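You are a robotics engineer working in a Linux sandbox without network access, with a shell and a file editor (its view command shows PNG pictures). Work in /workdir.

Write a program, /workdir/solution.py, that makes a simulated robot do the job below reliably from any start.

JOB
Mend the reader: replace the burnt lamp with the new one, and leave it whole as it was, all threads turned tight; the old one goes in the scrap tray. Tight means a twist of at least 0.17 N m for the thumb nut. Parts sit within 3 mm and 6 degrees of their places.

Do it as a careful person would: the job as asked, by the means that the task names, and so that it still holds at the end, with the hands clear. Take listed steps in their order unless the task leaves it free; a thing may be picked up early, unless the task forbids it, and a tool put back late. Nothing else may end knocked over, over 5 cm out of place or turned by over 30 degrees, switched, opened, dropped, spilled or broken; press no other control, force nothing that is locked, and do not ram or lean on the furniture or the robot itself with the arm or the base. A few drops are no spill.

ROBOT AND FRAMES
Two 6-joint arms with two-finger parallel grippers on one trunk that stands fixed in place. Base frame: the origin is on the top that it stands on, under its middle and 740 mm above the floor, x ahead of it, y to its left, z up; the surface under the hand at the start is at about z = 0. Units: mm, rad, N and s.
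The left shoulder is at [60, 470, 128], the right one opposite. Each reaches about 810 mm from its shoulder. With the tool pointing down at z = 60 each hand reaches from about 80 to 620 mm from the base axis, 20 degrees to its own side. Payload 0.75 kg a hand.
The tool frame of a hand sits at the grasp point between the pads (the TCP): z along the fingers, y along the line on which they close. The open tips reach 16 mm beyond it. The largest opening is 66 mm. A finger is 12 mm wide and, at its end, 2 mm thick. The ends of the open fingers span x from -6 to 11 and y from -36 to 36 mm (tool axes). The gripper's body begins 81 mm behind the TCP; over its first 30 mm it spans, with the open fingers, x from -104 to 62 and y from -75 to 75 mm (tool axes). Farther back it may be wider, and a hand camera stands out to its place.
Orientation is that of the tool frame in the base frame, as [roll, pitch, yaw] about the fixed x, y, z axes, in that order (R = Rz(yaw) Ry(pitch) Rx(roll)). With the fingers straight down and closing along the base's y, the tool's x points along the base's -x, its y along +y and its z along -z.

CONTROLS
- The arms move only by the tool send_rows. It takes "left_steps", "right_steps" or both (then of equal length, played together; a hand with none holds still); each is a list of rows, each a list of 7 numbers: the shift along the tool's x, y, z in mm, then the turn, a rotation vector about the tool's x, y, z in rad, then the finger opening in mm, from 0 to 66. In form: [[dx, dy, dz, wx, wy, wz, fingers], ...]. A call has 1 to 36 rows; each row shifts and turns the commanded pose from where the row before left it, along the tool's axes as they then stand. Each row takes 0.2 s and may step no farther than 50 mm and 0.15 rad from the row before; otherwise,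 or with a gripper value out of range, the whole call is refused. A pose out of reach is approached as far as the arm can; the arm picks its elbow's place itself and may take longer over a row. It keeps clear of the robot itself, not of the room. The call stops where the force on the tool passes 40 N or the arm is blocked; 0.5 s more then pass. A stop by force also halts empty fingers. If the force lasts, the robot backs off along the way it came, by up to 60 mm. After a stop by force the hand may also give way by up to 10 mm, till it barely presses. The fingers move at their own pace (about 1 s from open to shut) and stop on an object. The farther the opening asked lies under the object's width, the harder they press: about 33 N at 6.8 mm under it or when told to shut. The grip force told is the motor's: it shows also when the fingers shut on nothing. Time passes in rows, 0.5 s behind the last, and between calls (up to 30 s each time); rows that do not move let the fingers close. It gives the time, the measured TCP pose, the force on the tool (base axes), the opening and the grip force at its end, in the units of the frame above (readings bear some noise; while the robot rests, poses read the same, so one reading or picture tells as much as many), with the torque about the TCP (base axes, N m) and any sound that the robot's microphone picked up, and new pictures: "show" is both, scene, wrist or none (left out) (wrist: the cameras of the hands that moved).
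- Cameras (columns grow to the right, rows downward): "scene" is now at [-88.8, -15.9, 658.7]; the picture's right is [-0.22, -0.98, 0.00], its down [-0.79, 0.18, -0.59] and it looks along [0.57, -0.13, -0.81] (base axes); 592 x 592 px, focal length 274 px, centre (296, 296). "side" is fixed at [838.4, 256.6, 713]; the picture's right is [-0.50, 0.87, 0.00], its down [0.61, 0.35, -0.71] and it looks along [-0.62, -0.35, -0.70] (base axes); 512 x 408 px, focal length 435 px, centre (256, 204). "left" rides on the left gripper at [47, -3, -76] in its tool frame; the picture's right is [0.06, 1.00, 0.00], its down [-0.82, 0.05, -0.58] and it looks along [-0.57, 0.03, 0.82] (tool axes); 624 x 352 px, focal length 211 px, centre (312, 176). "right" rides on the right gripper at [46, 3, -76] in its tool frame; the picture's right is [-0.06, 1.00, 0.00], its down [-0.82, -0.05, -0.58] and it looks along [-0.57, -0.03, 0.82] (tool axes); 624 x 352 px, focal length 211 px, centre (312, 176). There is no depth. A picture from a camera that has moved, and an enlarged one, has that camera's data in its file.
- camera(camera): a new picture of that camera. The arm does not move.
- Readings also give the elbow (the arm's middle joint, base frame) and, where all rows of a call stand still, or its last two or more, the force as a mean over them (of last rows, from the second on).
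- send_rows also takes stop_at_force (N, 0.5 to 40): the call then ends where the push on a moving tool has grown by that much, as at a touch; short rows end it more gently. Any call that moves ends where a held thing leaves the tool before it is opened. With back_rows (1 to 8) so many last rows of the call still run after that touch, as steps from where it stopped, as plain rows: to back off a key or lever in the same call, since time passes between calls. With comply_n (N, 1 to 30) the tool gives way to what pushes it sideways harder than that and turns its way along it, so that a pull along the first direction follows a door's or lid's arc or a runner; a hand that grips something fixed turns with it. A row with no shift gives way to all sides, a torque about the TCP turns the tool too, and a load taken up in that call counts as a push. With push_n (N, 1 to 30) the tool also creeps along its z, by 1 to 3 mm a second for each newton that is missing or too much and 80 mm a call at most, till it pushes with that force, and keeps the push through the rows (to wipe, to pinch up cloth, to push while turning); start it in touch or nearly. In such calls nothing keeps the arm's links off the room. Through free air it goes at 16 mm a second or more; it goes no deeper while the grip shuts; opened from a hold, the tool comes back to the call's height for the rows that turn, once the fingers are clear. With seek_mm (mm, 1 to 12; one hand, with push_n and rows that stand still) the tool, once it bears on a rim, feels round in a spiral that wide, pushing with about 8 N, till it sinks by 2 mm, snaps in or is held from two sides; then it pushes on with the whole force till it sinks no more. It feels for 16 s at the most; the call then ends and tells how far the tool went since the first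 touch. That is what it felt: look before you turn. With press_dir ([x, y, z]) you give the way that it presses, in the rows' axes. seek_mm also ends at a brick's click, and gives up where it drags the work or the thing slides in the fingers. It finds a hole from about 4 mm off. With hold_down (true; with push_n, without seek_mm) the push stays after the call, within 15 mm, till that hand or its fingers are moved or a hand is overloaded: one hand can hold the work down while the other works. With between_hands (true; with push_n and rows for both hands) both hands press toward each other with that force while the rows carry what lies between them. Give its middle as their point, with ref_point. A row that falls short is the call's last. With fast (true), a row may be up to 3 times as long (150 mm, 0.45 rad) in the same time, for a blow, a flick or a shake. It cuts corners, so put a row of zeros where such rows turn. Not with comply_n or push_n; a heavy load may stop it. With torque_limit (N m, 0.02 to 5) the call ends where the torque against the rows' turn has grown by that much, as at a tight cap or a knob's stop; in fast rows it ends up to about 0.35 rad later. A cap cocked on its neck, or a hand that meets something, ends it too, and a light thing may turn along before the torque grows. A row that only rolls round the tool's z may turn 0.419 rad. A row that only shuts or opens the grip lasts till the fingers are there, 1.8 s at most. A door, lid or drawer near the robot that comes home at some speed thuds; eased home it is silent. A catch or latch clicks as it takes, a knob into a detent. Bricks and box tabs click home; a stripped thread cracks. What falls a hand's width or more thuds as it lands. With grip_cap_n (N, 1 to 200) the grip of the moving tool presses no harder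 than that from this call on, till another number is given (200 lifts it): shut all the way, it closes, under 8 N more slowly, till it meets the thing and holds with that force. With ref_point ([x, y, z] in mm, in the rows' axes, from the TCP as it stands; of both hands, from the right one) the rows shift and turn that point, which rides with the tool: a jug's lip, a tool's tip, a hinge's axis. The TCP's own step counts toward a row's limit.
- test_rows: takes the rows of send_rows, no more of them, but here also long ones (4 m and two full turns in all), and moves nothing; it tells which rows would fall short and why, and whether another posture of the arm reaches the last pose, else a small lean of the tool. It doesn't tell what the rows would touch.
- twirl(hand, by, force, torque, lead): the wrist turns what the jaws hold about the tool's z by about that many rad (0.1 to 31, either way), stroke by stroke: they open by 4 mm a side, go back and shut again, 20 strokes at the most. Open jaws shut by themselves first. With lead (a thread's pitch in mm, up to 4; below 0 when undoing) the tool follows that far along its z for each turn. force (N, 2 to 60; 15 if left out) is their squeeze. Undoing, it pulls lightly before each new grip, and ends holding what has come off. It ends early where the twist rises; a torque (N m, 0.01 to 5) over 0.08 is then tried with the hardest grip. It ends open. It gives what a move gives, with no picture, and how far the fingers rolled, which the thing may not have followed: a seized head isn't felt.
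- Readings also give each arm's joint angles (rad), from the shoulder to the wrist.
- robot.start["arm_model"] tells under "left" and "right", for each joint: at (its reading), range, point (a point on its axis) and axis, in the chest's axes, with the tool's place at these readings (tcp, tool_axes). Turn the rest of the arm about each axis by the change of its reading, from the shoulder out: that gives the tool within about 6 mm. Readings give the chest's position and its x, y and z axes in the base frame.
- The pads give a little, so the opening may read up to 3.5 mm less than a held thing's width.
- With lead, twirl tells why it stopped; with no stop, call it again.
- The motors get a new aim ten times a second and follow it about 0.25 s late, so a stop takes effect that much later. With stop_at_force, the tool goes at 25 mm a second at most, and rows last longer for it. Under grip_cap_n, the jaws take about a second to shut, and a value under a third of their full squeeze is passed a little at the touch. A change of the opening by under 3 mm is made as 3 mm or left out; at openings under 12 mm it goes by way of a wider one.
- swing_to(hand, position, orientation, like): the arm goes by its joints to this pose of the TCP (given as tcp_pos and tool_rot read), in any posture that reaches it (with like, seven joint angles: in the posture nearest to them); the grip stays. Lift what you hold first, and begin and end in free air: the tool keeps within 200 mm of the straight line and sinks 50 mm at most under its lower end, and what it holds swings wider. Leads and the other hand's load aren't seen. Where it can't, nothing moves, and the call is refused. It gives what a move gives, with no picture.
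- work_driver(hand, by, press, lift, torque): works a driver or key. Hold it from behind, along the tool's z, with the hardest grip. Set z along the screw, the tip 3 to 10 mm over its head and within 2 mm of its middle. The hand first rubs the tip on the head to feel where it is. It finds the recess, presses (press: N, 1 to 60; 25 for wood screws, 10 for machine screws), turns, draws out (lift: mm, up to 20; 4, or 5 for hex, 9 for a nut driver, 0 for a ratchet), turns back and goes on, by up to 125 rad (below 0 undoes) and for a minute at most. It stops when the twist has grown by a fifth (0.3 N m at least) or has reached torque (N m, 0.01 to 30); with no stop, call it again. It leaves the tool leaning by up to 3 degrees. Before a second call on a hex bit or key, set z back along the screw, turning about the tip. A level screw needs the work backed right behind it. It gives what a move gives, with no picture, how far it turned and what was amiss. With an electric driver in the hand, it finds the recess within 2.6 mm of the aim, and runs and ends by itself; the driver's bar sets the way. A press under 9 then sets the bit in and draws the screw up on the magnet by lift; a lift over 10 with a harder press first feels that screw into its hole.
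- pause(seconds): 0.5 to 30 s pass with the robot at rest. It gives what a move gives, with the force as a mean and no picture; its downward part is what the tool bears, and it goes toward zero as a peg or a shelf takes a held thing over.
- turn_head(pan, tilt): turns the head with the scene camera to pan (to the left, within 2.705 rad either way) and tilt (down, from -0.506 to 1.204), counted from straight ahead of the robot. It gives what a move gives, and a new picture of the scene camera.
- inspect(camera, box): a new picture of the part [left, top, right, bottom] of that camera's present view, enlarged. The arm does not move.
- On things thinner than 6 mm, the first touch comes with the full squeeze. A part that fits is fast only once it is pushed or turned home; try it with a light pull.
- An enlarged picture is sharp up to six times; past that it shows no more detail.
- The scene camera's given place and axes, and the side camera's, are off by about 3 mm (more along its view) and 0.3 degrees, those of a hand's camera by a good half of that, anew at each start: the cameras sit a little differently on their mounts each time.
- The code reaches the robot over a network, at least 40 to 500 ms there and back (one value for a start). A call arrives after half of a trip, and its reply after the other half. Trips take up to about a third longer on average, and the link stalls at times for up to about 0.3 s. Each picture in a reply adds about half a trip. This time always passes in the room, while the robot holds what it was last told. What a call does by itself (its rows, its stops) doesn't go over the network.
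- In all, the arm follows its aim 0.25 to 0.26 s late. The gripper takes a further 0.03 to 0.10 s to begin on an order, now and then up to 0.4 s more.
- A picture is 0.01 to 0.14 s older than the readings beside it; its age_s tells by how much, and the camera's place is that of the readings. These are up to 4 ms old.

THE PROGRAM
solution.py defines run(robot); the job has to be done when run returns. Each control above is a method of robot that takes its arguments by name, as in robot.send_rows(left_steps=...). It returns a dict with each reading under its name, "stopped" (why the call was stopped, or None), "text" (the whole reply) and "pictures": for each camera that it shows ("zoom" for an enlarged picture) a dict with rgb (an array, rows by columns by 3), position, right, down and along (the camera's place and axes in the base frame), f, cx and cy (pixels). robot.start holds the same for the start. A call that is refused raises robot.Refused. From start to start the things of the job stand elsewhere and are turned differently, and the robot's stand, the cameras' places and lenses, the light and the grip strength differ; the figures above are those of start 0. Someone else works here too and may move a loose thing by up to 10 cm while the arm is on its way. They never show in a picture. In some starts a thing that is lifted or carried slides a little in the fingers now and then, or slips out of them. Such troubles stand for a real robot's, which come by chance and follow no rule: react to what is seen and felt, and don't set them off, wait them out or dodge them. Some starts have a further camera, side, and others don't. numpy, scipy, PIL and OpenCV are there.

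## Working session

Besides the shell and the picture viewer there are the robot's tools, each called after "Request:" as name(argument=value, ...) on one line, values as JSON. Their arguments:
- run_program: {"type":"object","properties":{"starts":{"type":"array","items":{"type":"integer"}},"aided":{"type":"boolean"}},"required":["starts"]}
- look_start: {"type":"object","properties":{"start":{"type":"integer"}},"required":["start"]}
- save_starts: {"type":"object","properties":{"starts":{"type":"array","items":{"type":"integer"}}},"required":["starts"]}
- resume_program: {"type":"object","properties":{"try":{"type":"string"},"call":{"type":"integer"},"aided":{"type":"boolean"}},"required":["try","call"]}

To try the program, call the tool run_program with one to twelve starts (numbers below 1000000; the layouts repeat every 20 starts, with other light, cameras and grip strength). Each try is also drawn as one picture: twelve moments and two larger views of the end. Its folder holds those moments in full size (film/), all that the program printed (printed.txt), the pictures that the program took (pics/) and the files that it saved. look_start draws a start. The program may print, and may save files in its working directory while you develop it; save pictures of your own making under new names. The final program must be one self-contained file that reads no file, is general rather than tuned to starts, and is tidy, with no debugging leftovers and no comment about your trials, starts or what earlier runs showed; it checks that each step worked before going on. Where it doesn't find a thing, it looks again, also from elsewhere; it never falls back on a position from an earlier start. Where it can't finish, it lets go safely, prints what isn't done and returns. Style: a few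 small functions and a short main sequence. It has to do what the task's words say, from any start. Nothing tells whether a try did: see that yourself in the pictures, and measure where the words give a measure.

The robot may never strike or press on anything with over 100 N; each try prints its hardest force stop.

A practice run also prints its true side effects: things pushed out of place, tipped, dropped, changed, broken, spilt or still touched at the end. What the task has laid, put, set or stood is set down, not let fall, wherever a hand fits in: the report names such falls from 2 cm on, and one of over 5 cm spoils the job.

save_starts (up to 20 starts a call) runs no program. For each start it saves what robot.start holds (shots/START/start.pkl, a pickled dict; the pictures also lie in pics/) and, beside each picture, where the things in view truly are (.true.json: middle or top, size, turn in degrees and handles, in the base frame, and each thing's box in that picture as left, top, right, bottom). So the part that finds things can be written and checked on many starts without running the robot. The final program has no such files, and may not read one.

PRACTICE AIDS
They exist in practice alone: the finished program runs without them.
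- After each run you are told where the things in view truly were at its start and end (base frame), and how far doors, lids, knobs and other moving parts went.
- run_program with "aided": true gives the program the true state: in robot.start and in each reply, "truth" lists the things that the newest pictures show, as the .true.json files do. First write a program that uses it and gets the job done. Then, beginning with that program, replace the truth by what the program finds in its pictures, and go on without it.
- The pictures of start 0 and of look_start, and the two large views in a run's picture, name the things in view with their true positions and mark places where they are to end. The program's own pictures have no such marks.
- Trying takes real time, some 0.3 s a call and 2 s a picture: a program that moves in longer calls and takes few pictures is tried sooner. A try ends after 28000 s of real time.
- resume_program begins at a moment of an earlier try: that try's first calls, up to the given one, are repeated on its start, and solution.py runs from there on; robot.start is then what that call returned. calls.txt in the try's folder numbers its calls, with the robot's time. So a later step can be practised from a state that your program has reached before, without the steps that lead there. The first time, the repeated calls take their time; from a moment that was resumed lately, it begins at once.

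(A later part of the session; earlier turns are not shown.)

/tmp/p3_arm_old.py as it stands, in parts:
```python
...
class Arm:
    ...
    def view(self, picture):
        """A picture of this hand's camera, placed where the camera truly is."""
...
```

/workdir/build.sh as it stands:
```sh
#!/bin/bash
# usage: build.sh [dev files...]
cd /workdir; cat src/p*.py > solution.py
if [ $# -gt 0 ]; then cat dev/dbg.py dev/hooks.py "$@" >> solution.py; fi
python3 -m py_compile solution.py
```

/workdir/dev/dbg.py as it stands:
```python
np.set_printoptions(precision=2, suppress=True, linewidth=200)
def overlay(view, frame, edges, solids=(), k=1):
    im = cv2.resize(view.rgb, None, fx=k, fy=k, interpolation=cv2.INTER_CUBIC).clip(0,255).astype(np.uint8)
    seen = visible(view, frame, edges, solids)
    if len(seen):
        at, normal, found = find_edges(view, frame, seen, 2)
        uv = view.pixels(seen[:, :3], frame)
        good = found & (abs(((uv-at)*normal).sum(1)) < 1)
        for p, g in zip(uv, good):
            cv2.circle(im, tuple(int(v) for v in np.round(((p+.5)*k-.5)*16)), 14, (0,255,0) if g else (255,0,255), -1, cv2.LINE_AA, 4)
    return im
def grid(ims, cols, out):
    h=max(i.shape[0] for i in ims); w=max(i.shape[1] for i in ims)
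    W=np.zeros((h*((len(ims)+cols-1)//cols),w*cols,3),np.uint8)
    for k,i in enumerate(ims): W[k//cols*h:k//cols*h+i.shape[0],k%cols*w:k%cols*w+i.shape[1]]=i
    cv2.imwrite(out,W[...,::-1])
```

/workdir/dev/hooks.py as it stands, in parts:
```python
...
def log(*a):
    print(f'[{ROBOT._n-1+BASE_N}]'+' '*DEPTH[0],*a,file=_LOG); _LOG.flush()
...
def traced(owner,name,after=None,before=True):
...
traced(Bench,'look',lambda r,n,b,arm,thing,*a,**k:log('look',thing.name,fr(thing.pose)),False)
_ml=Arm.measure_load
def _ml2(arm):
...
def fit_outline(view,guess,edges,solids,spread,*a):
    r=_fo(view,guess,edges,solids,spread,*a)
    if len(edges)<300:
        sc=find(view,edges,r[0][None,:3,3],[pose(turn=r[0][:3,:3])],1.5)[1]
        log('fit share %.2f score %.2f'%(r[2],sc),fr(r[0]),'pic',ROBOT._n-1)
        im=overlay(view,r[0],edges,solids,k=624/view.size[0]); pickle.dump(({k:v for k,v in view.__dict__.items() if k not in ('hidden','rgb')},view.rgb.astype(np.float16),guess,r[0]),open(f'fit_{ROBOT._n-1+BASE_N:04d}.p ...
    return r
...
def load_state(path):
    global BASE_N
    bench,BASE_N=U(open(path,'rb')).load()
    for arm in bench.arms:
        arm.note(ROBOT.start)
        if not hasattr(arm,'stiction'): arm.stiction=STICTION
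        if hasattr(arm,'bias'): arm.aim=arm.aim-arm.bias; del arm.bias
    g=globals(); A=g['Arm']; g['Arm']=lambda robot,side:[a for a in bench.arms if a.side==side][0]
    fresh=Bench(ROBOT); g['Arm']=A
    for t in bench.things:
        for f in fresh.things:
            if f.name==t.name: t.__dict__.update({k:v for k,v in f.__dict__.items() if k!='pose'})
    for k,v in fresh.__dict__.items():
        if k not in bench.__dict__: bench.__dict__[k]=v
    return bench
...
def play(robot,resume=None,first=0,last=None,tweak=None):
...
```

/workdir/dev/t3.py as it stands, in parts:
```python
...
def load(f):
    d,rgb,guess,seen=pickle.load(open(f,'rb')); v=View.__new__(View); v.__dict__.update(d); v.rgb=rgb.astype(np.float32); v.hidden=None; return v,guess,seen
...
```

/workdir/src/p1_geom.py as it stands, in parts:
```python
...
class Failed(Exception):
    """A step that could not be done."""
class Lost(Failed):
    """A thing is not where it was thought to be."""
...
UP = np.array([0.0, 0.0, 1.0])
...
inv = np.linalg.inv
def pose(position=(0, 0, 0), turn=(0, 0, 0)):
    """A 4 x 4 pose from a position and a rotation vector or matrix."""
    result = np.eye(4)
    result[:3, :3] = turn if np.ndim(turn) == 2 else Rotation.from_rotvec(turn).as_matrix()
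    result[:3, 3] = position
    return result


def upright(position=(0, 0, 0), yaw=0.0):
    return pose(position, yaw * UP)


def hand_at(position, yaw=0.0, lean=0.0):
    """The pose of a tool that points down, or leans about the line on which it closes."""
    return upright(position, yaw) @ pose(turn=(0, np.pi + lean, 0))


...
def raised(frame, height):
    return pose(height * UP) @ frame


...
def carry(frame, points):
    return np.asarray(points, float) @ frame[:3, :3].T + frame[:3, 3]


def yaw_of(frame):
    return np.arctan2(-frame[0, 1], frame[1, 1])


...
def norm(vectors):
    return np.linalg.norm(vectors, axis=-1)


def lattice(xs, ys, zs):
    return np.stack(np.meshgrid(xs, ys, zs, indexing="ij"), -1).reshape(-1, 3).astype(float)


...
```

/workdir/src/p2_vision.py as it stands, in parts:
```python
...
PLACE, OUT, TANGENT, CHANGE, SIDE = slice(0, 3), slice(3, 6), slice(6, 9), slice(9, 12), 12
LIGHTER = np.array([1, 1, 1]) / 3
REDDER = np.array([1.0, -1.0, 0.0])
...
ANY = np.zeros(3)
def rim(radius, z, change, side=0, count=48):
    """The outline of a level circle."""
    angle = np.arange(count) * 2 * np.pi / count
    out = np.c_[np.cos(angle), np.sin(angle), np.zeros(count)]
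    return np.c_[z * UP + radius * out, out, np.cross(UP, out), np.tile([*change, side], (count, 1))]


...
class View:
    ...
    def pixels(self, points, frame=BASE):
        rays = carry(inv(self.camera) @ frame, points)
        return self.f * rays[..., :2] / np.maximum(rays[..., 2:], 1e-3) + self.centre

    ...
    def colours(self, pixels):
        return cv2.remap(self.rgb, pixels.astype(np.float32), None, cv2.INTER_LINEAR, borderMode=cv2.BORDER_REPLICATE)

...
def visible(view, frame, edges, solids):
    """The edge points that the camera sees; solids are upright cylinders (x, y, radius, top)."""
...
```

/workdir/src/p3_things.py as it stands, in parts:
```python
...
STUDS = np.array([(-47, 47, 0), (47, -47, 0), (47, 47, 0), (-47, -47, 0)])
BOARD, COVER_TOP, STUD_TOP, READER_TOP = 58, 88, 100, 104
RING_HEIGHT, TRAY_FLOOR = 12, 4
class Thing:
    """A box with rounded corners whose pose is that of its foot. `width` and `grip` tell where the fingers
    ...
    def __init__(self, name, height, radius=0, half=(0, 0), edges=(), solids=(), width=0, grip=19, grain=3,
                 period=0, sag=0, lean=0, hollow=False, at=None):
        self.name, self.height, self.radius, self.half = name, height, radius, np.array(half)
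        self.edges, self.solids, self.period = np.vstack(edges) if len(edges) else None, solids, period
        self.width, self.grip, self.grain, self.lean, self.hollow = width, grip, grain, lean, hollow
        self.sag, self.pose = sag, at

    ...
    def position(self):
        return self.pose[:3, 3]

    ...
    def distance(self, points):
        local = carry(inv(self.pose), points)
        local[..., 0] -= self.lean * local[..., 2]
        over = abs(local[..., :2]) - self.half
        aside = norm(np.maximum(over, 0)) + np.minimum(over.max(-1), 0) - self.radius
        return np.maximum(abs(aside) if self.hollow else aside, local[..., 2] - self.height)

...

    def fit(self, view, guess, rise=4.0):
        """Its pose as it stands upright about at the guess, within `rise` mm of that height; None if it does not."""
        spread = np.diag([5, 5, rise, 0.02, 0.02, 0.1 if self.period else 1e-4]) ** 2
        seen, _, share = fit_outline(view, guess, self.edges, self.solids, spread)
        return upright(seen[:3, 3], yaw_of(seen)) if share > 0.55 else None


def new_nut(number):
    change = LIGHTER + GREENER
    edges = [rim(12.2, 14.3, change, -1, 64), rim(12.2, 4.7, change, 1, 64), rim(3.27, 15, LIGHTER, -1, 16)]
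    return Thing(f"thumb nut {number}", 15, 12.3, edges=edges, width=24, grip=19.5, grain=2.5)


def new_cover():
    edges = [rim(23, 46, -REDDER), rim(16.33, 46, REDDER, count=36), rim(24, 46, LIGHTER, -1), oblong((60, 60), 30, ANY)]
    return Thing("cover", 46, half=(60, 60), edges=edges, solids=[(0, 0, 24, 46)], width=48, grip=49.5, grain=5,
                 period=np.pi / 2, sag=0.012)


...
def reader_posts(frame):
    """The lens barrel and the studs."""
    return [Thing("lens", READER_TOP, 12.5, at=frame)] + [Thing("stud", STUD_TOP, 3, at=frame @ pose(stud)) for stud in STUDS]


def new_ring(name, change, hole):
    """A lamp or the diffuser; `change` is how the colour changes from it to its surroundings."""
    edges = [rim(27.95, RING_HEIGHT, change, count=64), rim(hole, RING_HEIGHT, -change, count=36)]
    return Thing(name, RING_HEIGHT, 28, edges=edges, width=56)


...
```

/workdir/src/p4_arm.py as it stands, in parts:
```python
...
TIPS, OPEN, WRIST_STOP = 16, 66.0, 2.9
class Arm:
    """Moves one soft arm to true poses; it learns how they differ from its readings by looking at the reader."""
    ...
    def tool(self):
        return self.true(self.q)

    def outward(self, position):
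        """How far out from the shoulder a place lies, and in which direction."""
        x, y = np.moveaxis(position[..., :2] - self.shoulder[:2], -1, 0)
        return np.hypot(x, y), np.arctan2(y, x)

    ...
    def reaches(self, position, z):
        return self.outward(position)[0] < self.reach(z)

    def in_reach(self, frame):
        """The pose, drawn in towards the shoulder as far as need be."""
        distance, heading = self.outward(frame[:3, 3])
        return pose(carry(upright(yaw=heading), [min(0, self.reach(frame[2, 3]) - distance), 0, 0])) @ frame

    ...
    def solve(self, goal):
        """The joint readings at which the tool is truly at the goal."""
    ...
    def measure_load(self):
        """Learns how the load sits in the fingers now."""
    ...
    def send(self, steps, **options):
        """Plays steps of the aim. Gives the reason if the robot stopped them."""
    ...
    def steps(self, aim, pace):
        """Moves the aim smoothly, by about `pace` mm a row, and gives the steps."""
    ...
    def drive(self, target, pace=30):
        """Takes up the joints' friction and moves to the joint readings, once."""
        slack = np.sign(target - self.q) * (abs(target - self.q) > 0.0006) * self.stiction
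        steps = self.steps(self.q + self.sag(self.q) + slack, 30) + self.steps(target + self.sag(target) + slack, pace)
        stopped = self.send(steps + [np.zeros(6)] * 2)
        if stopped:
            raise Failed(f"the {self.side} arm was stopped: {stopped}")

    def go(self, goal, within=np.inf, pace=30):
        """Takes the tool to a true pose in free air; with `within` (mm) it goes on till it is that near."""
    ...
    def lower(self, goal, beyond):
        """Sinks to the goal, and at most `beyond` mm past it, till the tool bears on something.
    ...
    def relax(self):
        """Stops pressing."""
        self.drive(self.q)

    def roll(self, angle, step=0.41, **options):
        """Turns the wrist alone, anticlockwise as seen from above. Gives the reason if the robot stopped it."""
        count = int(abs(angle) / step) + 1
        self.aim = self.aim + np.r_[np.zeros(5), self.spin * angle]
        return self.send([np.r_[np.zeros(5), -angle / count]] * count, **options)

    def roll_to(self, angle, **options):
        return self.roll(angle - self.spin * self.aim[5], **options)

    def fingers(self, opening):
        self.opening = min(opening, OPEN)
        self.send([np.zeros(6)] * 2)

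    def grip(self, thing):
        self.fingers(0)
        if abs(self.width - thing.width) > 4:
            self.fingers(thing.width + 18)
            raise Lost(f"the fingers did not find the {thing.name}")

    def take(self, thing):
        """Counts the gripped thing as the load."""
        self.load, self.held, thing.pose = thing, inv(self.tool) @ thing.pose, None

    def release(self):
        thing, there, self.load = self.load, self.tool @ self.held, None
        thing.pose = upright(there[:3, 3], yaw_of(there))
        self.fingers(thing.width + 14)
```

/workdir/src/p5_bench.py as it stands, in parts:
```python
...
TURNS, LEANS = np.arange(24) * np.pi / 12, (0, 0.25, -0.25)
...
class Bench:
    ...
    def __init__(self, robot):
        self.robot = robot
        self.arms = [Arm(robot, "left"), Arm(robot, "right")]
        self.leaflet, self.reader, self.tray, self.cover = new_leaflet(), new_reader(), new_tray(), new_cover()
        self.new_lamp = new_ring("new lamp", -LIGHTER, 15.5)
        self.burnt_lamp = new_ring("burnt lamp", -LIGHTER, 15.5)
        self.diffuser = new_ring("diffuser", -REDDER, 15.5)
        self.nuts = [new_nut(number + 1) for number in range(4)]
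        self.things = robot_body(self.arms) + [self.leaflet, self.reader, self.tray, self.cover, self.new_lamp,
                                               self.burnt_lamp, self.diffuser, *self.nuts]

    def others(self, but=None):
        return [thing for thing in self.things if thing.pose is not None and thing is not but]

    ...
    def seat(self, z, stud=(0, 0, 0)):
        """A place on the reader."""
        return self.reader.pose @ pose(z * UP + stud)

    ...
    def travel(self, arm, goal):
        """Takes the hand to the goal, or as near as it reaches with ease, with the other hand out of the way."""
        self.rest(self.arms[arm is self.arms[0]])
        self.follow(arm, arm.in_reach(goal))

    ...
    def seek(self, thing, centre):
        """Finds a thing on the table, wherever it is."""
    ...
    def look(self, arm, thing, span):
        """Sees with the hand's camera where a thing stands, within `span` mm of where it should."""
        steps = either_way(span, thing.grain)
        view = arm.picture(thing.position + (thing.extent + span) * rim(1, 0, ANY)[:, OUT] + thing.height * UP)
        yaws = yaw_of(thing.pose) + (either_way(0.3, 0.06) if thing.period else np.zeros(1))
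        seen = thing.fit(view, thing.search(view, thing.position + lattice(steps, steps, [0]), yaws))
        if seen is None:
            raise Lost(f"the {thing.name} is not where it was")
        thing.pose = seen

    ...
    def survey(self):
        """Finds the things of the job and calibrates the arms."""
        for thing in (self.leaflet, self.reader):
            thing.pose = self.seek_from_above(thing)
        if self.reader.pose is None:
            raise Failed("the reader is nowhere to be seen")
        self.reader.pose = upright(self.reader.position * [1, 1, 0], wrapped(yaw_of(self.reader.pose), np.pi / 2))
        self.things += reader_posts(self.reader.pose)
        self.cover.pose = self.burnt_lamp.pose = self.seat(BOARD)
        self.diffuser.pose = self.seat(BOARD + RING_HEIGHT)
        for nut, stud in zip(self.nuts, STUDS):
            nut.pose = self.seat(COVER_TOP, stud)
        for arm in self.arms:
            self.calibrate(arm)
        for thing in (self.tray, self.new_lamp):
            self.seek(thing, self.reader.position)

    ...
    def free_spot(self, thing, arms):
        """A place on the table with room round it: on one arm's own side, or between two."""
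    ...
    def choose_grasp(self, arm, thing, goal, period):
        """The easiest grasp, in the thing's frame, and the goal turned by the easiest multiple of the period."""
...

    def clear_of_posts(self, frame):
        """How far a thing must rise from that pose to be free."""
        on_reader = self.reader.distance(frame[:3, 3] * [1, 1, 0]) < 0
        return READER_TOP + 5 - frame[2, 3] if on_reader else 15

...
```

View /workdir/pics/m.png

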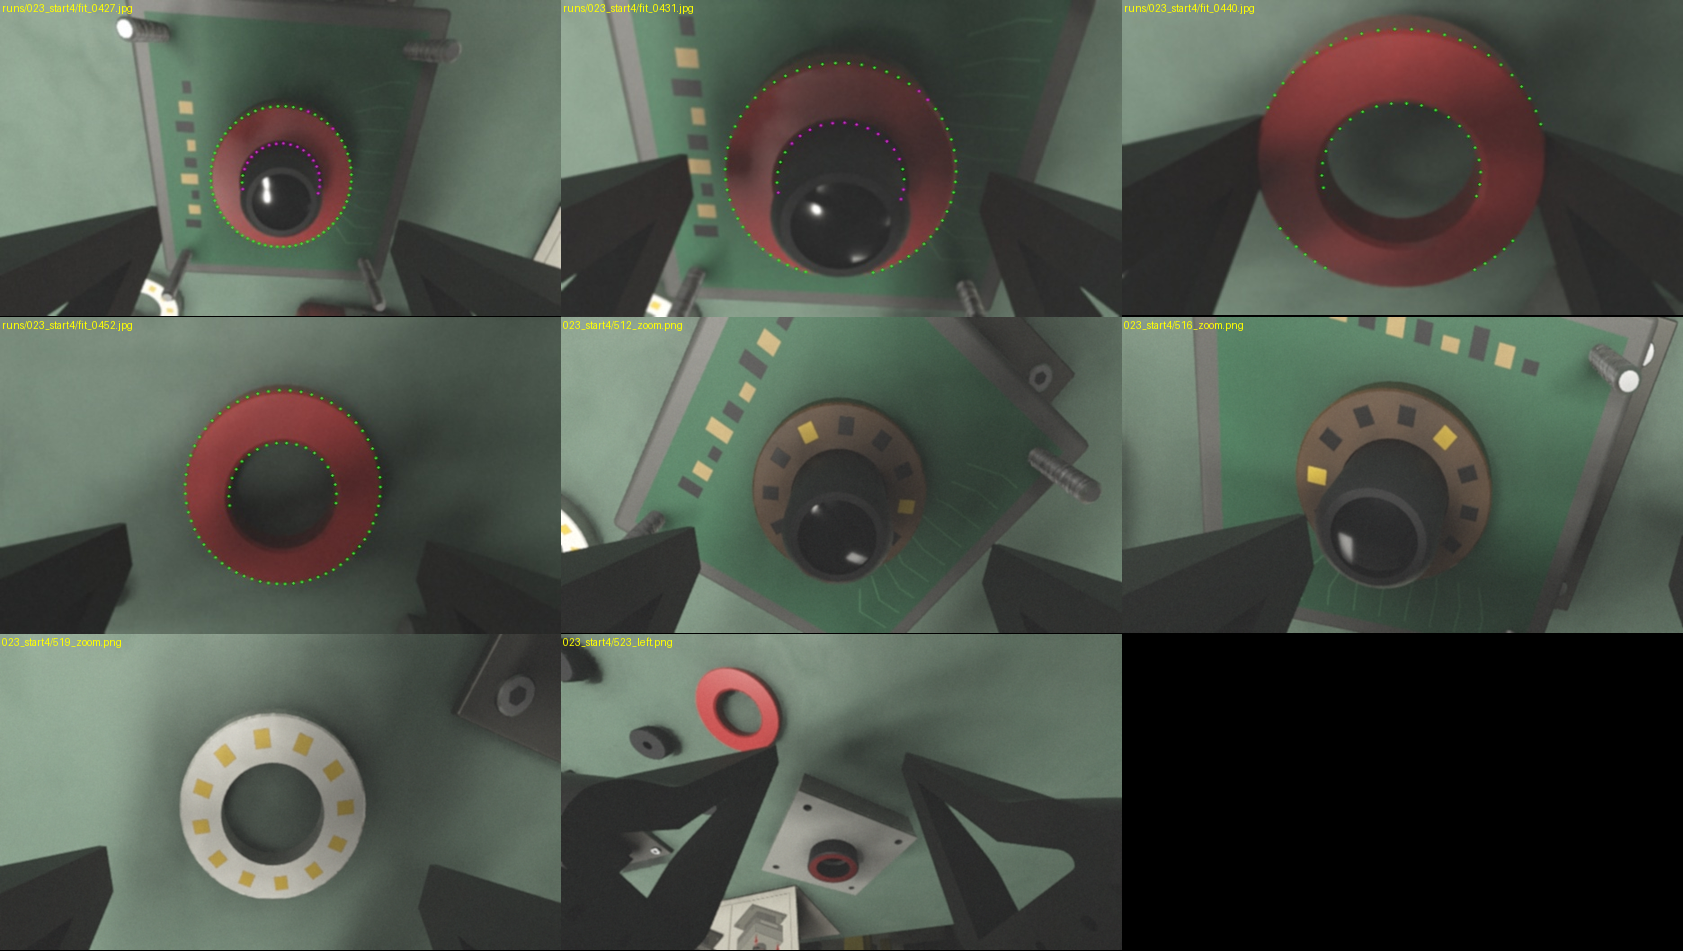

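```bash
cd /workdir && python3 - <<'EOF'
p=open('src/p3_things.py').read()
p=p.replace("period=0, sag=0, lean=0, hollow=False, at=None):","period=0, diodes=0, sag=0, lean=0, hollow=False, at=None):").replace("self.sag, self.pose = sag, at","self.diodes, self.sag, self.pose = diodes, sag, at")
a=p.index("    def fit(self"); b=p.index("def new_nut")
p=p[:a]+'''    def fit(self, view, guess, rise=4.0, posts=()):
        """Its pose as it stands upright about at the guess, within `rise` mm of that height; None if it does not."""
        spread = np.diag([5, 5, rise, 0.02, 0.02, 0.1 if self.period else 1e-4]) ** 2
        tops = [(carry(inv(guess), post.position + post.height * UP), post.radius) for post in posts]
        solids = [*self.solids, *((x, y, radius, top) for (x, y, top), radius in tops)]
        seen, _, share = fit_outline(view, guess, self.edges, solids, spread)
        if share > 0.55:
            return upright(seen[:3, 3], yaw_of(seen) + (self.diode_turn(view, seen, solids) if self.diodes else 0))

    def diode_turn(self, view, frame, solids):
        """The least turn of a lamp's frame that puts its yellow diodes where they belong."""
        ring = visible(view, frame, rim(22, self.height, ANY, count=240), solids)
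        blue = view.colours(view.pixels(ring[None, :, PLACE], frame))[0, :, 2]
        wave = (blue.mean() - blue) @ np.exp(1j * self.diodes * np.arctan2(ring[:, 1], ring[:, 0]))
        return np.angle(wave) / self.diodes


'''+p[b:]
p=p.replace('''def new_ring(name, change, hole):''','''def new_ring(name, change, diodes=0):''').replace("rim(hole, RING_HEIGHT","rim(15.5, RING_HEIGHT").replace("edges=edges, width=56)","edges=edges, width=55, diodes=diodes)")
p=p.replace('Thing("lens", READER_TOP, 12.5, at=frame)','Thing("lens", READER_TOP, 14, at=frame)')
open('src/p3_things.py','w').write(p)

p=open('src/p5_bench.py').read()
p=p.replace('new_ring("new lamp", -LIGHTER, 15.5)','new_ring("new lamp", -LIGHTER, diodes=12)').replace('new_ring("burnt lamp", -LIGHTER, 15.5)','new_ring("burnt lamp", ANY)').replace('new_ring("diffuser", -REDDER, 15.5)','new_ring("diffuser", -REDDER)')
p=p.replace("self.nuts = [new_nut(number + 1) for number in range(4)]","self.nuts, self.posts = [new_nut(number + 1) for number in range(4)], []")
p=p.replace("for thing in self.things if thing.pose","for thing in self.things + self.posts if thing.pose").replace("self.things += reader_posts","self.posts = reader_posts")
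p=p.replace("thing.position + lattice(steps, steps, [0]), yaws))","thing.position + lattice(steps, steps, [0]), yaws), posts=self.posts[:1])")
a=p.index("    def clear_of_posts")
p=p[:a]+'''    def nearest_arm(self, position):
        return min(self.arms, key=lambda arm: arm.outward(position)[0])

    def on_reader(self, frame):
        return self.reader.distance(frame[:3, 3] * [1, 1, 0]) < 0

    def clear_of_posts(self, frame):
        """How far a thing must rise from that pose to be free."""
        return READER_TOP + 3 - frame[2, 3] if self.on_reader(frame) else 15

    def pick(self, arm, thing, goal, period):
        """Looks where the thing is now and takes it up. Gives the goal, turned as suits the grasp."""
        arm.fingers(thing.width + 18)
        self.travel(arm, raised(thing.pose @ self.choose_grasp(arm, thing, goal, period)[0], 60))
        self.look(arm, thing, 25)
        grasp, goal = self.choose_grasp(arm, thing, goal, period)
        self.travel(arm, raised(thing.pose @ grasp, 60))
        arm.go(raised(thing.pose @ grasp, thing.height + TIPS - thing.grip + 8), 1.5)
        self.look(arm, thing, 6)
        arm.go(thing.pose @ grasp, 1)
        arm.grip(thing)
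        rise = self.clear_of_posts(thing.pose)
        arm.take(thing)
        arm.go(raised(arm.tool, rise), pace=5)
        return goal

    def let_go(self, arm):
        """Leaves the load where it bears, and sees that it stands there."""
        thing = arm.load
        arm.relax()
        arm.release()
        arm.go(raised(arm.tool, 18), pace=10)
        arm.go(arm.in_reach(raised(arm.tool, 35)))
        self.look(arm, thing, 10)

    def put_down(self, arm, goal):
        """Sets the load on the table or in the tray."""
        self.travel(arm, raised(goal, 45) @ inv(arm.held))
        arm.go(raised(goal, 14) @ inv(arm.held), 3, pace=10)
        if arm.lower(goal @ inv(arm.held), 12) > 12:
            raise Failed(f"something is in the way of the {arm.load.name}")
        self.let_go(arm)

    def put_on(self, arm, goal):
        """Threads the load over the reader's posts and seats it."""
        thing, free = arm.load, self.clear_of_posts(goal)
        self.travel(arm, raised(goal, free + 12) @ inv(arm.held))
        for offset in [(0, 0, 0)] * 2 + list(1.3 * rim(1, 0, ANY, count=6)[[0, 3, 1, 4, 2, 5], OUT]):
            arm.measure_load()
            seated = pose(offset) @ goal @ inv(arm.held)
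            arm.go(raised(seated, free), 1.2, pace=10)
            arm.go(raised(seated, min(free, thing.entry)), 0.7, pace=5)
            if arm.lower(seated, 3) < 2.5:
                break
            arm.drive(arm.solve(raised(arm.tool, 6)), pace=3)
        else:
            raise Failed(f"the {thing.name} does not go into its place")
        self.let_go(arm)
        if norm(thing.position - goal[:3, 3]) > 3:
            raise Lost(f"the {thing.name} does not sit in its place")

    def put(self, arm, goal):
        (self.put_on if self.on_reader(goal) else self.put_down)(arm, goal)

    def move(self, thing, goal=None, period=TURNS[1]):
        """Takes a thing to the goal or, without one, aside; by way of the table if no arm reaches both places."""
        arm = self.nearest_arm(thing.position)
        if goal is None:
            goal = self.free_spot(thing, [arm])
        taker = self.nearest_arm(goal[:3, 3])
        if taker is not arm:
            if taker.reaches(thing.position, 100 + thing.position[2] / 2):
                arm = taker
            elif not arm.reaches(goal[:3, 3], 100 + goal[2, 3] / 2):
                self.put(arm, self.pick(arm, thing, self.free_spot(thing, self.arms), TURNS[1]))
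                arm = taker
        self.put(arm, self.pick(arm, thing, goal, period))
'''
open('src/p5_bench.py','w').write(p)
p=open('src/p3_things.py').read()
p=p.replace("period=0, diodes=0,","period=0, entry=0, diodes=0,").replace("self.diodes, self.sag, self.pose = diodes, sag, at","self.entry, self.diodes, self.sag, self.pose = entry, diodes, sag, at")
p=p.replace("grip=19.5, grain=2.5)","grip=19.5, grain=2.5, entry=9)").replace("period=np.pi / 2, sag=0.012)","period=np.pi / 2, entry=20, sag=0.012)").replace("width=55, diodes=diodes)","width=55, entry=40, diodes=diodes)")
open('src/p3_things.py','w').write(p)
EOF
cat > src/p6_job.py <<'EOF'


# ---------------------------------------------------------------- thumb nuts

THREAD, STROKE = 6, WRIST_STOP / np.pi   # mm that a nut rises till it is free, and in one stroke of the wrist


def grip_nut(arm, nut, roll):
    """Winds the open hand back to a roll of the wrist and takes the nut anew."""
    arm.fingers(nut.width + 12)
    arm.roll_to(roll)
    arm.go(hand_at(nut.position + nut.grip * UP, yaw_of(arm.tool)), 1.2)
    arm.grip(nut)


def reach_nut(bench, nut):
    """Sets the open fingers of the nearest arm round a nut on its stud. Gives that arm."""
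    arm = bench.nearest_arm(nut.position)
    arm.fingers(nut.width + 14)
    above = hand_at(nut.position + (nut.height + TIPS + 5) * UP, arm.outward(nut.position)[1])
    bench.travel(arm, raised(above, 12))
    arm.go(above, 1.5)
    arm.go(hand_at(nut.position + nut.grip * UP, yaw_of(above)), 1.5)
    return arm


def leave_nut(arm, nut):
    arm.fingers(nut.width + 14)
    arm.go(raised(arm.tool, 20), pace=10)


def unscrew(bench, nut):
    arm = reach_nut(bench, nut)
    for stroke in range(1, 12):
        grip_nut(arm, nut, -WRIST_STOP)
        arm.roll_to(WRIST_STOP)
        nut.pose[2, 3] = COVER_TOP + min(stroke * STROKE, THREAD)
        if stroke * STROKE > THREAD:
            grip_nut(arm, nut, 0)
            low = arm.tool
            arm.drive(arm.solve(raised(low, 8)), pace=2)
            if arm.tool[2, 3] - low[2, 3] > 4:
                nut.pose = raised(nut.pose, arm.tool[2, 3] - low[2, 3])
                arm.take(nut)
                arm.go(raised(low, 13), pace=4)
                return bench.put_down(arm, bench.free_spot(nut, [arm]))
            arm.relax()
    raise Failed(f"the {nut.name} does not come off")


def wrench(arm, nut):
    """Turns a seated nut on in small steps. Gives the greatest twist that was read."""
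    nut.pose[2, 3], peak = COVER_TOP, 0
    grip_nut(arm, nut, 1)
    for _ in range(14):
        arm.roll(-0.05)
        arm.send([np.zeros(6)] * 3)
        peak = max(peak, arm.twist)
        if peak > 0.45:
            break
    return peak


def screw_on(bench, nut, stud):
    bench.move(nut, bench.seat(COVER_TOP + THREAD, stud))
    nut.pose = bench.seat(COVER_TOP + THREAD, stud)
    arm = reach_nut(bench, nut)
    for stroke in range(1, 11):
        grip_nut(arm, nut, WRIST_STOP)
        arm.drive(arm.solve(raised(arm.tool, -1)))
        if arm.roll_to(-WRIST_STOP, torque_limit=0.15) and wrench(arm, nut) > 0.3:
            return leave_nut(arm, nut)
        nut.pose[2, 3] = COVER_TOP + max(THREAD - stroke * STROKE, 0)
    raise Failed(f"the {nut.name} does not take the thread")


def tighten(bench, nut):
    arm = reach_nut(bench, nut)
    twist = wrench(arm, nut)
    leave_nut(arm, nut)
    if twist < 0.3:
        raise Failed(f"the {nut.name} is not tight")


def scrap(bench):
    bench.seek(bench.tray, bench.tray.position)
    bench.move(bench.burnt_lamp, raised(bench.tray.pose, TRAY_FLOOR))


def plan(bench):
    return [("find the things", bench.survey),
            *[(f"take off the {nut.name}", unscrew, bench, nut) for nut in bench.nuts],
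            ("take off the cover", bench.move, bench.cover),
            ("take off the diffuser", bench.move, bench.diffuser),
            ("scrap the burnt lamp", scrap, bench),
            ("put in the new lamp", lambda: bench.move(bench.new_lamp, bench.seat(BOARD), np.pi / 6)),
            ("put on the diffuser", lambda: bench.move(bench.diffuser, bench.seat(BOARD + RING_HEIGHT), 2 * np.pi)),
            ("put on the cover", lambda: bench.move(bench.cover, bench.seat(BOARD), 2 * np.pi)),
            *[(f"screw on the {nut.name}", screw_on, bench, nut, stud) for nut, stud in zip(bench.nuts, STUDS)],
            *[(f"tighten the {nut.name}", tighten, bench, nut) for nut in bench.nuts],
            ("clear the hands", bench.overview)]
EOF
python3 - <<'EOF'
p=open('/workdir/dev/hooks.py').read()
p=p.replace("_ml=Arm.measure_load","""traced(Arm,'roll',lambda r,n,arm,a,*b,**k:(a<0 and arm.width<30) and log(f'roll {a:.2f} q6 {arm.q[5]:.3f} twist {arm.twist} z {arm.tool[2,3]:.1f} w {arm.width}',r or ''),False)
traced(globals(),'wrench',lambda r,n,arm,nut:log('wrench',r,'calls',n),False)
_ml=Arm.measure_load""")
p=p.replace("    for k,v in fresh.__dict__.items():","    if not hasattr(bench,'posts'): bench.posts=reader_posts(bench.reader.pose); bench.things=[t for t in bench.things if t.name not in ('lens','stud')]\n    for k,v in fresh.__dict__.items():")
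open('/workdir/dev/hooks.py','w').write(p)
EOF
cat > dev/r.py <<'EOF'
def run(robot):
    play(robot,'/workdir/runs/019_start4/state_6.pkl',6)
EOF
./build.sh dev/r.py
```

```text
(no output)
```

Request:
resume_program(try="019_start4", call=423)

```text
start 4: the program ran to its end; ended at 1381 s after 269 calls; force stops 0; side effects: none; picture: runs/024_start4/film.png
truly, at the start (base frame, mm): new lamp middle [231.0, -73.0, 6.0], turned 88.0 degrees; reader cover middle [330.0, 50.0, 81.0], turned -90.0 degrees; thumb nut middle [283.0, 97.0, 95.0], turned -90.0 degrees; thumb nut middle [377.0, 97.0, 95.0], turned -90.0 degrees; thumb nut middle [283.0, 3.0, 95.0], turned -90.0 degrees; thumb nut middle [377.0, 3.0, 95.0], turned -90.0 degrees; scrap top [413.0, -128.0, 4.0], turned 172.0 degrees; scrap tray middle [413.0, -128.0, 15.0], turned 172.0 degrees; leaflet middle [608.0, 32.0, 133.0], turned -88.0 degrees
truly, at the end (base frame, mm): new lamp middle [330.0, 50.0, 64.0], turned 60.0 degrees; diffuser ring middle [331.0, 50.0, 76.0], turned -90.0 degrees; reader cover middle [329.0, 51.0, 81.0], turned -90.0 degrees; thumb nut middle [275.0, 158.0, 8.0], turned 61.0 degrees; thumb nut middle [174.0, 168.0, 8.0], turned 70.0 degrees; thumb nut middle [214.0, 221.0, 8.0], turned 57.0 degrees; thumb nut middle [274.0, 231.0, 8.0], turned 66.0 degrees; burnt lamp middle [414.0, -124.0, 10.0], turned -83.0 degrees; scrap top [413.0, -128.0, 4.0], turned 172.0 degrees; leaflet middle [608.0, 32.0, 133.0], turned -88.0 degrees; scrap tray middle [413.0, -128.0, 15.0], turned 172.0 degrees
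FAILED Lost('the thumb nut 1 is not where it was')
```

```bash
cd /workdir; cut -c1-150 runs/024_start4/log.txt | grep -vE 'go (left|right)|  look|grip (left|right)' | head -120
```

```text
[423] ===== 6 take off the diffuser
[423] > move _ diffuser 
[423]  > pick _ left diffuser [270. 310.   0.] yaw -0.0 tilt [0. 0.] 0.26 
[427]    fit share 0.78 score 0.82 [325.7  52.3  70.6] yaw 0.3 tilt [ 0.  -0.1] pic 4
[431]    fit share 0.78 score 0.74 [326.   52.2  70.4] yaw 0.3 tilt [-0.1 -0.4] pic 8
[435]  > put_down _ left [270. 310.   0.] yaw 60.0 tilt [0. 0.] 
[447]   t=922.7 lowered 0.1 calls 8 left [269.8 310.3  20. ] yaw -30.1 tilt [-0.2 -0.1] F [-4.8, 3.5, 23.2] T [0.19, 0.2, 0.01] w 54.7 32.6 
[452]    fit share 0.98 score 0.99 [270.9 309.9  -0.1] yaw 59.9 tilt [-0.2  0.5] pic 29
[452] STATE 7 t 929.6
[452] ===== 7 scrap the burnt lamp
[452] > seek _ scrap tray [ 409.49 -125.26   -0.06] 
[452]  > seek_from_above _ scrap tray 
[458]   fit share 0.90 score 0.93 [ 409.5 -125.3   -0.1] yaw 171.9 tilt [0.2 0. ] pic 35
[458] > move _ burnt lamp [ 409.5 -125.3    3.9] yaw 171.9 tilt [0. 0.] 
[458]  > pick _ left burnt lamp [150.  60.   0.] yaw -0.0 tilt [0. 0.] 0.26 
[462]    fit share 0.81 score 0.75 [326.7  52.2  57.9] yaw 0.3 tilt [-0.1  0.1] pic 39
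[466]    fit share 0.82 score 0.55 [326.8  51.9  58.2] yaw 0.3 tilt [ 0.  -0.3] pic 43
[469]  > put_down _ left [150.  60.   0.] yaw 15.0 tilt [0. 0.] 
[481]   t=987.3 lowered -0.2 calls 8 left [149.4  58.   17.1] yaw -75.0 tilt [-0.   0.3] F [-0.3, -3.9, 13.7] T [0.35, -0.15, 0.14] w 54.7 32.7 
[486]    fit share 0.77 score 0.94 [149.7  59.   -0.1] yaw 15.0 tilt [ 0.1 -0.5] pic 63
[486]  > pick _ right burnt lamp [ 409.5 -125.3    3.9] yaw 171.9 tilt [0. 0.] 0.26 
[492]    fit share 0.83 score 0.92 [150.9  59.3  -1.2] yaw 15.0 tilt [-0.2  0.4] pic 69
[495]    fit share 0.80 score 0.80 [151.3  59.1  -1.3] yaw 15.0 tilt [-0.   0.3] pic 72
[498]  > put_down _ right [ 409.5 -125.3    3.9] yaw 6.9 tilt [0. 0.] 
[510]   t=1046.8 lowered 1.3 calls 8 right [ 410.6 -122.9   22.7] yaw 66.9 tilt [-0.4 -0.6] F [0.9, -0.9, 9.0] T [0.03, 0.33, 0.07] w 54.7 32.9 
[515]    fit share 0.88 score 0.90 [ 409.9 -123.     5. ] yaw 6.9 tilt [0.  0.1] pic 92
[515] STATE 8 t 1053.8
[515] ===== 8 put in the new lamp
[515] > move _ new lamp [325.8  52.2  58. ] yaw 0.3 tilt [0. 0.] 0.52 
[515]  > pick _ right new lamp [150.  60.   0.] yaw -0.0 tilt [0. 0.] 0.26 
[520]    fit share 0.98 score 1.00 [227.3 -71.2   0.6] yaw 0.0 tilt [0.  0.3] pic 97
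[524]    fit share 0.86 score 0.99 [227.8 -72.    0.3] yaw -2.1 tilt [-0.1  0.5] pic 101
[530]  > put_down _ right [150.  60.   0.] yaw -15.0 tilt [0. 0.] 
[543]   t=1105.2 lowered -1.1 calls 10 right [149.5  59.2  17.5] yaw 75.1 tilt [0.3 0.1] F [0.3, -1.4, 9.1] T [-0.18, -0.14, -0.02] w 54.7 32.8 
[548]    fit share 0.87 score 1.00 [148.3  60.1  -1.1] yaw -15.1 tilt [0.2 0.4] pic 125
[548]  > pick _ left new lamp [325.8  52.2  58. ] yaw 0.3 tilt [0. 0.] 0.52 
[554]    fit share 0.99 score 1.00 [147.7  59.8   0.1] yaw -15.0 tilt [-0.1 -0.1] pic 131
[557]    fit share 0.94 score 0.99 [147.7  59.8   0.2] yaw -14.9 tilt [ 0.  -0.3] pic 134
[560]  > put_on _ left [325.8  52.2  58. ] yaw -29.7 tilt [0. 0.] 
[564]   fit share 0.71 score 0.69 [-2.4  0.1 20.4] yaw -60.2 tilt [-0.1  0.2] pic 141
[564]   load new lamp 0.7125 held [-2.42  0.1  20.39] change [-1.68 -0.01  1.55] [ 0.01  0.02 -0.  ]
[587]   t=1188.9 lowered -1.0 calls 19 left [326.1  52.8  77.4] yaw -89.9 tilt [0.  0.1] F [7.2, -10.7, 2.2] T [0.13, 0.13, 0.01] w 54.7 32.7 
[592]    fit share 0.95 score 0.55 [326.2  52.8  58.5] yaw -29.7 tilt [-0.  -0.5] pic 169
[592] STATE 9 t 1195.9
[592] ===== 9 put on the diffuser
[592] > move _ diffuser [325.8  52.2  70. ] yaw 0.3 tilt [0. 0.] 6.28 
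[592]  > pick _ left diffuser [325.8  52.2  70. ] yaw 0.3 tilt [0. 0.] 6.28 
[596]    fit share 1.00 score 0.99 [270.7 310.    0.1] yaw 59.9 tilt [-0.5  0.1] pic 173
[599]    fit share 0.98 score 0.98 [271.2 310.   -0.4] yaw 59.9 tilt [-0.4  0.2] pic 176
[602]  > put_on _ left [325.8  52.2  70. ] yaw 0.3 tilt [0. 0.] 
[606]   fit share 0.88 score 0.94 [ 0.2  0.  18.6] yaw -90.1 tilt [-0.1  0. ] pic 183
[606]   load diffuser 0.8780487804878049 held [ 0.17  0.03 18.6 ] change [ 0.43  0.62 -0.18] [-0.01 -0.01 -0.  ]
[621]   t=1250.8 lowered 15.3 calls 11 left [326.   51.1 103.9] yaw -89.7 tilt [-0.  -0.1] F [0.4, -0.5, 1.4] T [0.13, 0.03, -0.11] w 54.7 33.1 
[623]   fit share 0.94 score 0.94 [ 0.3  0.  18.5] yaw -90.1 tilt [-0.1  0. ] pic 200
[623]   load diffuser 0.9390243902439024 held [ 0.25  0.01 18.53] change [ 0.08 -0.02 -0.07] [-0.   -0.01  0.  ]
[643]   t=1292.9 lowered -0.2 calls 18 left [326.   51.5  88.3] yaw -89.8 tilt [-0.2  0. ] F [3.5, -4.5, 10.8] T [0.26, 0.31, -0.01] w 54.7 33.3 
[648]    fit share 0.75 score 0.82 [326.4  52.4  70.5] yaw 0.3 tilt [ 0.1 -0.2] pic 225
[648] STATE 10 t 1299.8
[648] ===== 10 put on the cover
[648] > move _ cover [325.8  52.2  58. ] yaw 0.3 tilt [0. 0.] 6.28 
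[648]  > pick _ left cover [325.8  52.2  58. ] yaw 0.3 tilt [0. 0.] 6.28 
[652]    fit share 0.91 score 0.87 [418.2 331.2   0.6] yaw 45.0 tilt [0.  0.1] pic 229
[654]    fit share 0.90 score 0.85 [418.5 331.1   0.5] yaw 45.0 tilt [-0.1  0. ] pic 231
[662]  > put_on _ left [325.8  52.2  58. ] yaw 0.3 tilt [0. 0.] 
[666]   fit share 0.92 score 0.85 [ 1.   0.2 49.1] yaw -59.9 tilt [0.5 0.3] pic 243
[666]   load cover 0.924812030075188 held [ 0.96  0.2  49.1 ] change [-0.39 -1.12  0.18] [0.02 0.   0.02]
[683]   t=1366.1 lowered 0.1 calls 11 left [325.2  51.6 107.2] yaw -59.5 tilt [0.1 0.8] F [1.0, -2.4, 7.3] T [0.14, 0.2, 0.04] w 49.4 32.8 
[688]    fit share 0.93 score 0.92 [325.   53.2  58.2] yaw 0.3 tilt [-0.2 -0.1] pic 265
[688] STATE 11 t 1373.0
[688] ===== 11 screw on the thumb nut 1
[688] > move _ thumb nut 1 [278.5  98.9  94. ] yaw 0.3 tilt [0. 0.] 
[688]  > pick _ left thumb nut 1 [278.5  98.9  94. ] yaw 0.3 tilt [0. 0.] 0.26 
[692]    fit share 0.07 score 0.19 [335.7 237.9  -2. ] yaw 0.1 tilt [-0.  0.] pic 269
[692]    !! look Lost('the thumb nut 1 is not where it was')
[692]   !! pick Lost('the thumb nut 1 is not where it was')
[692]  !! move Lost('the thumb nut 1 is not where it was')
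[692] Traceback (most recent call last):
  File "solution.py", line 1161, in play
    log('=====',k,text); action(*args); save_state(bench,k+1)
                         ~~~~~~^^^^^^^
  File "solution.py", line 1007, in screw_on
    bench.move(nut, bench.seat(COVER_TOP + THREAD, stud))
    ~~~~~~~~~~^^^^^^^^^^^^^^^^^^^^^^^^^^^^^^^^^^^^^^^^^^^
  File "solution.py", line 1090, in g
    try: r=f(*a,**k)
           ~^^^^^^^^
  File "solution.py", line 942, in move
    self.put(arm, self.pick(arm, thing, goal, period))
                  ~~~~~~~~~^^^^^^^^^^^^^^^^^^^^^^^^^^
  File "solution.py", line 1090, in g
    try: r=f(*a,**k)
           ~^^^^^^^^
  File "solution.py", line 880, in pick
    self.look(arm, thing, 25)
    ~~~~~~~~~^^^^^^^^^^^^^^^^
  File "solution.py", line 1090, in g
    try: r=f(*a,**k)
           ~^^^^^^^^
  File "solution.py", line 800, in look
    raise Lost(f"the {thing.name} is not where it was")
<run_path>.Lost: the thumb nut 1 is not where it was
```

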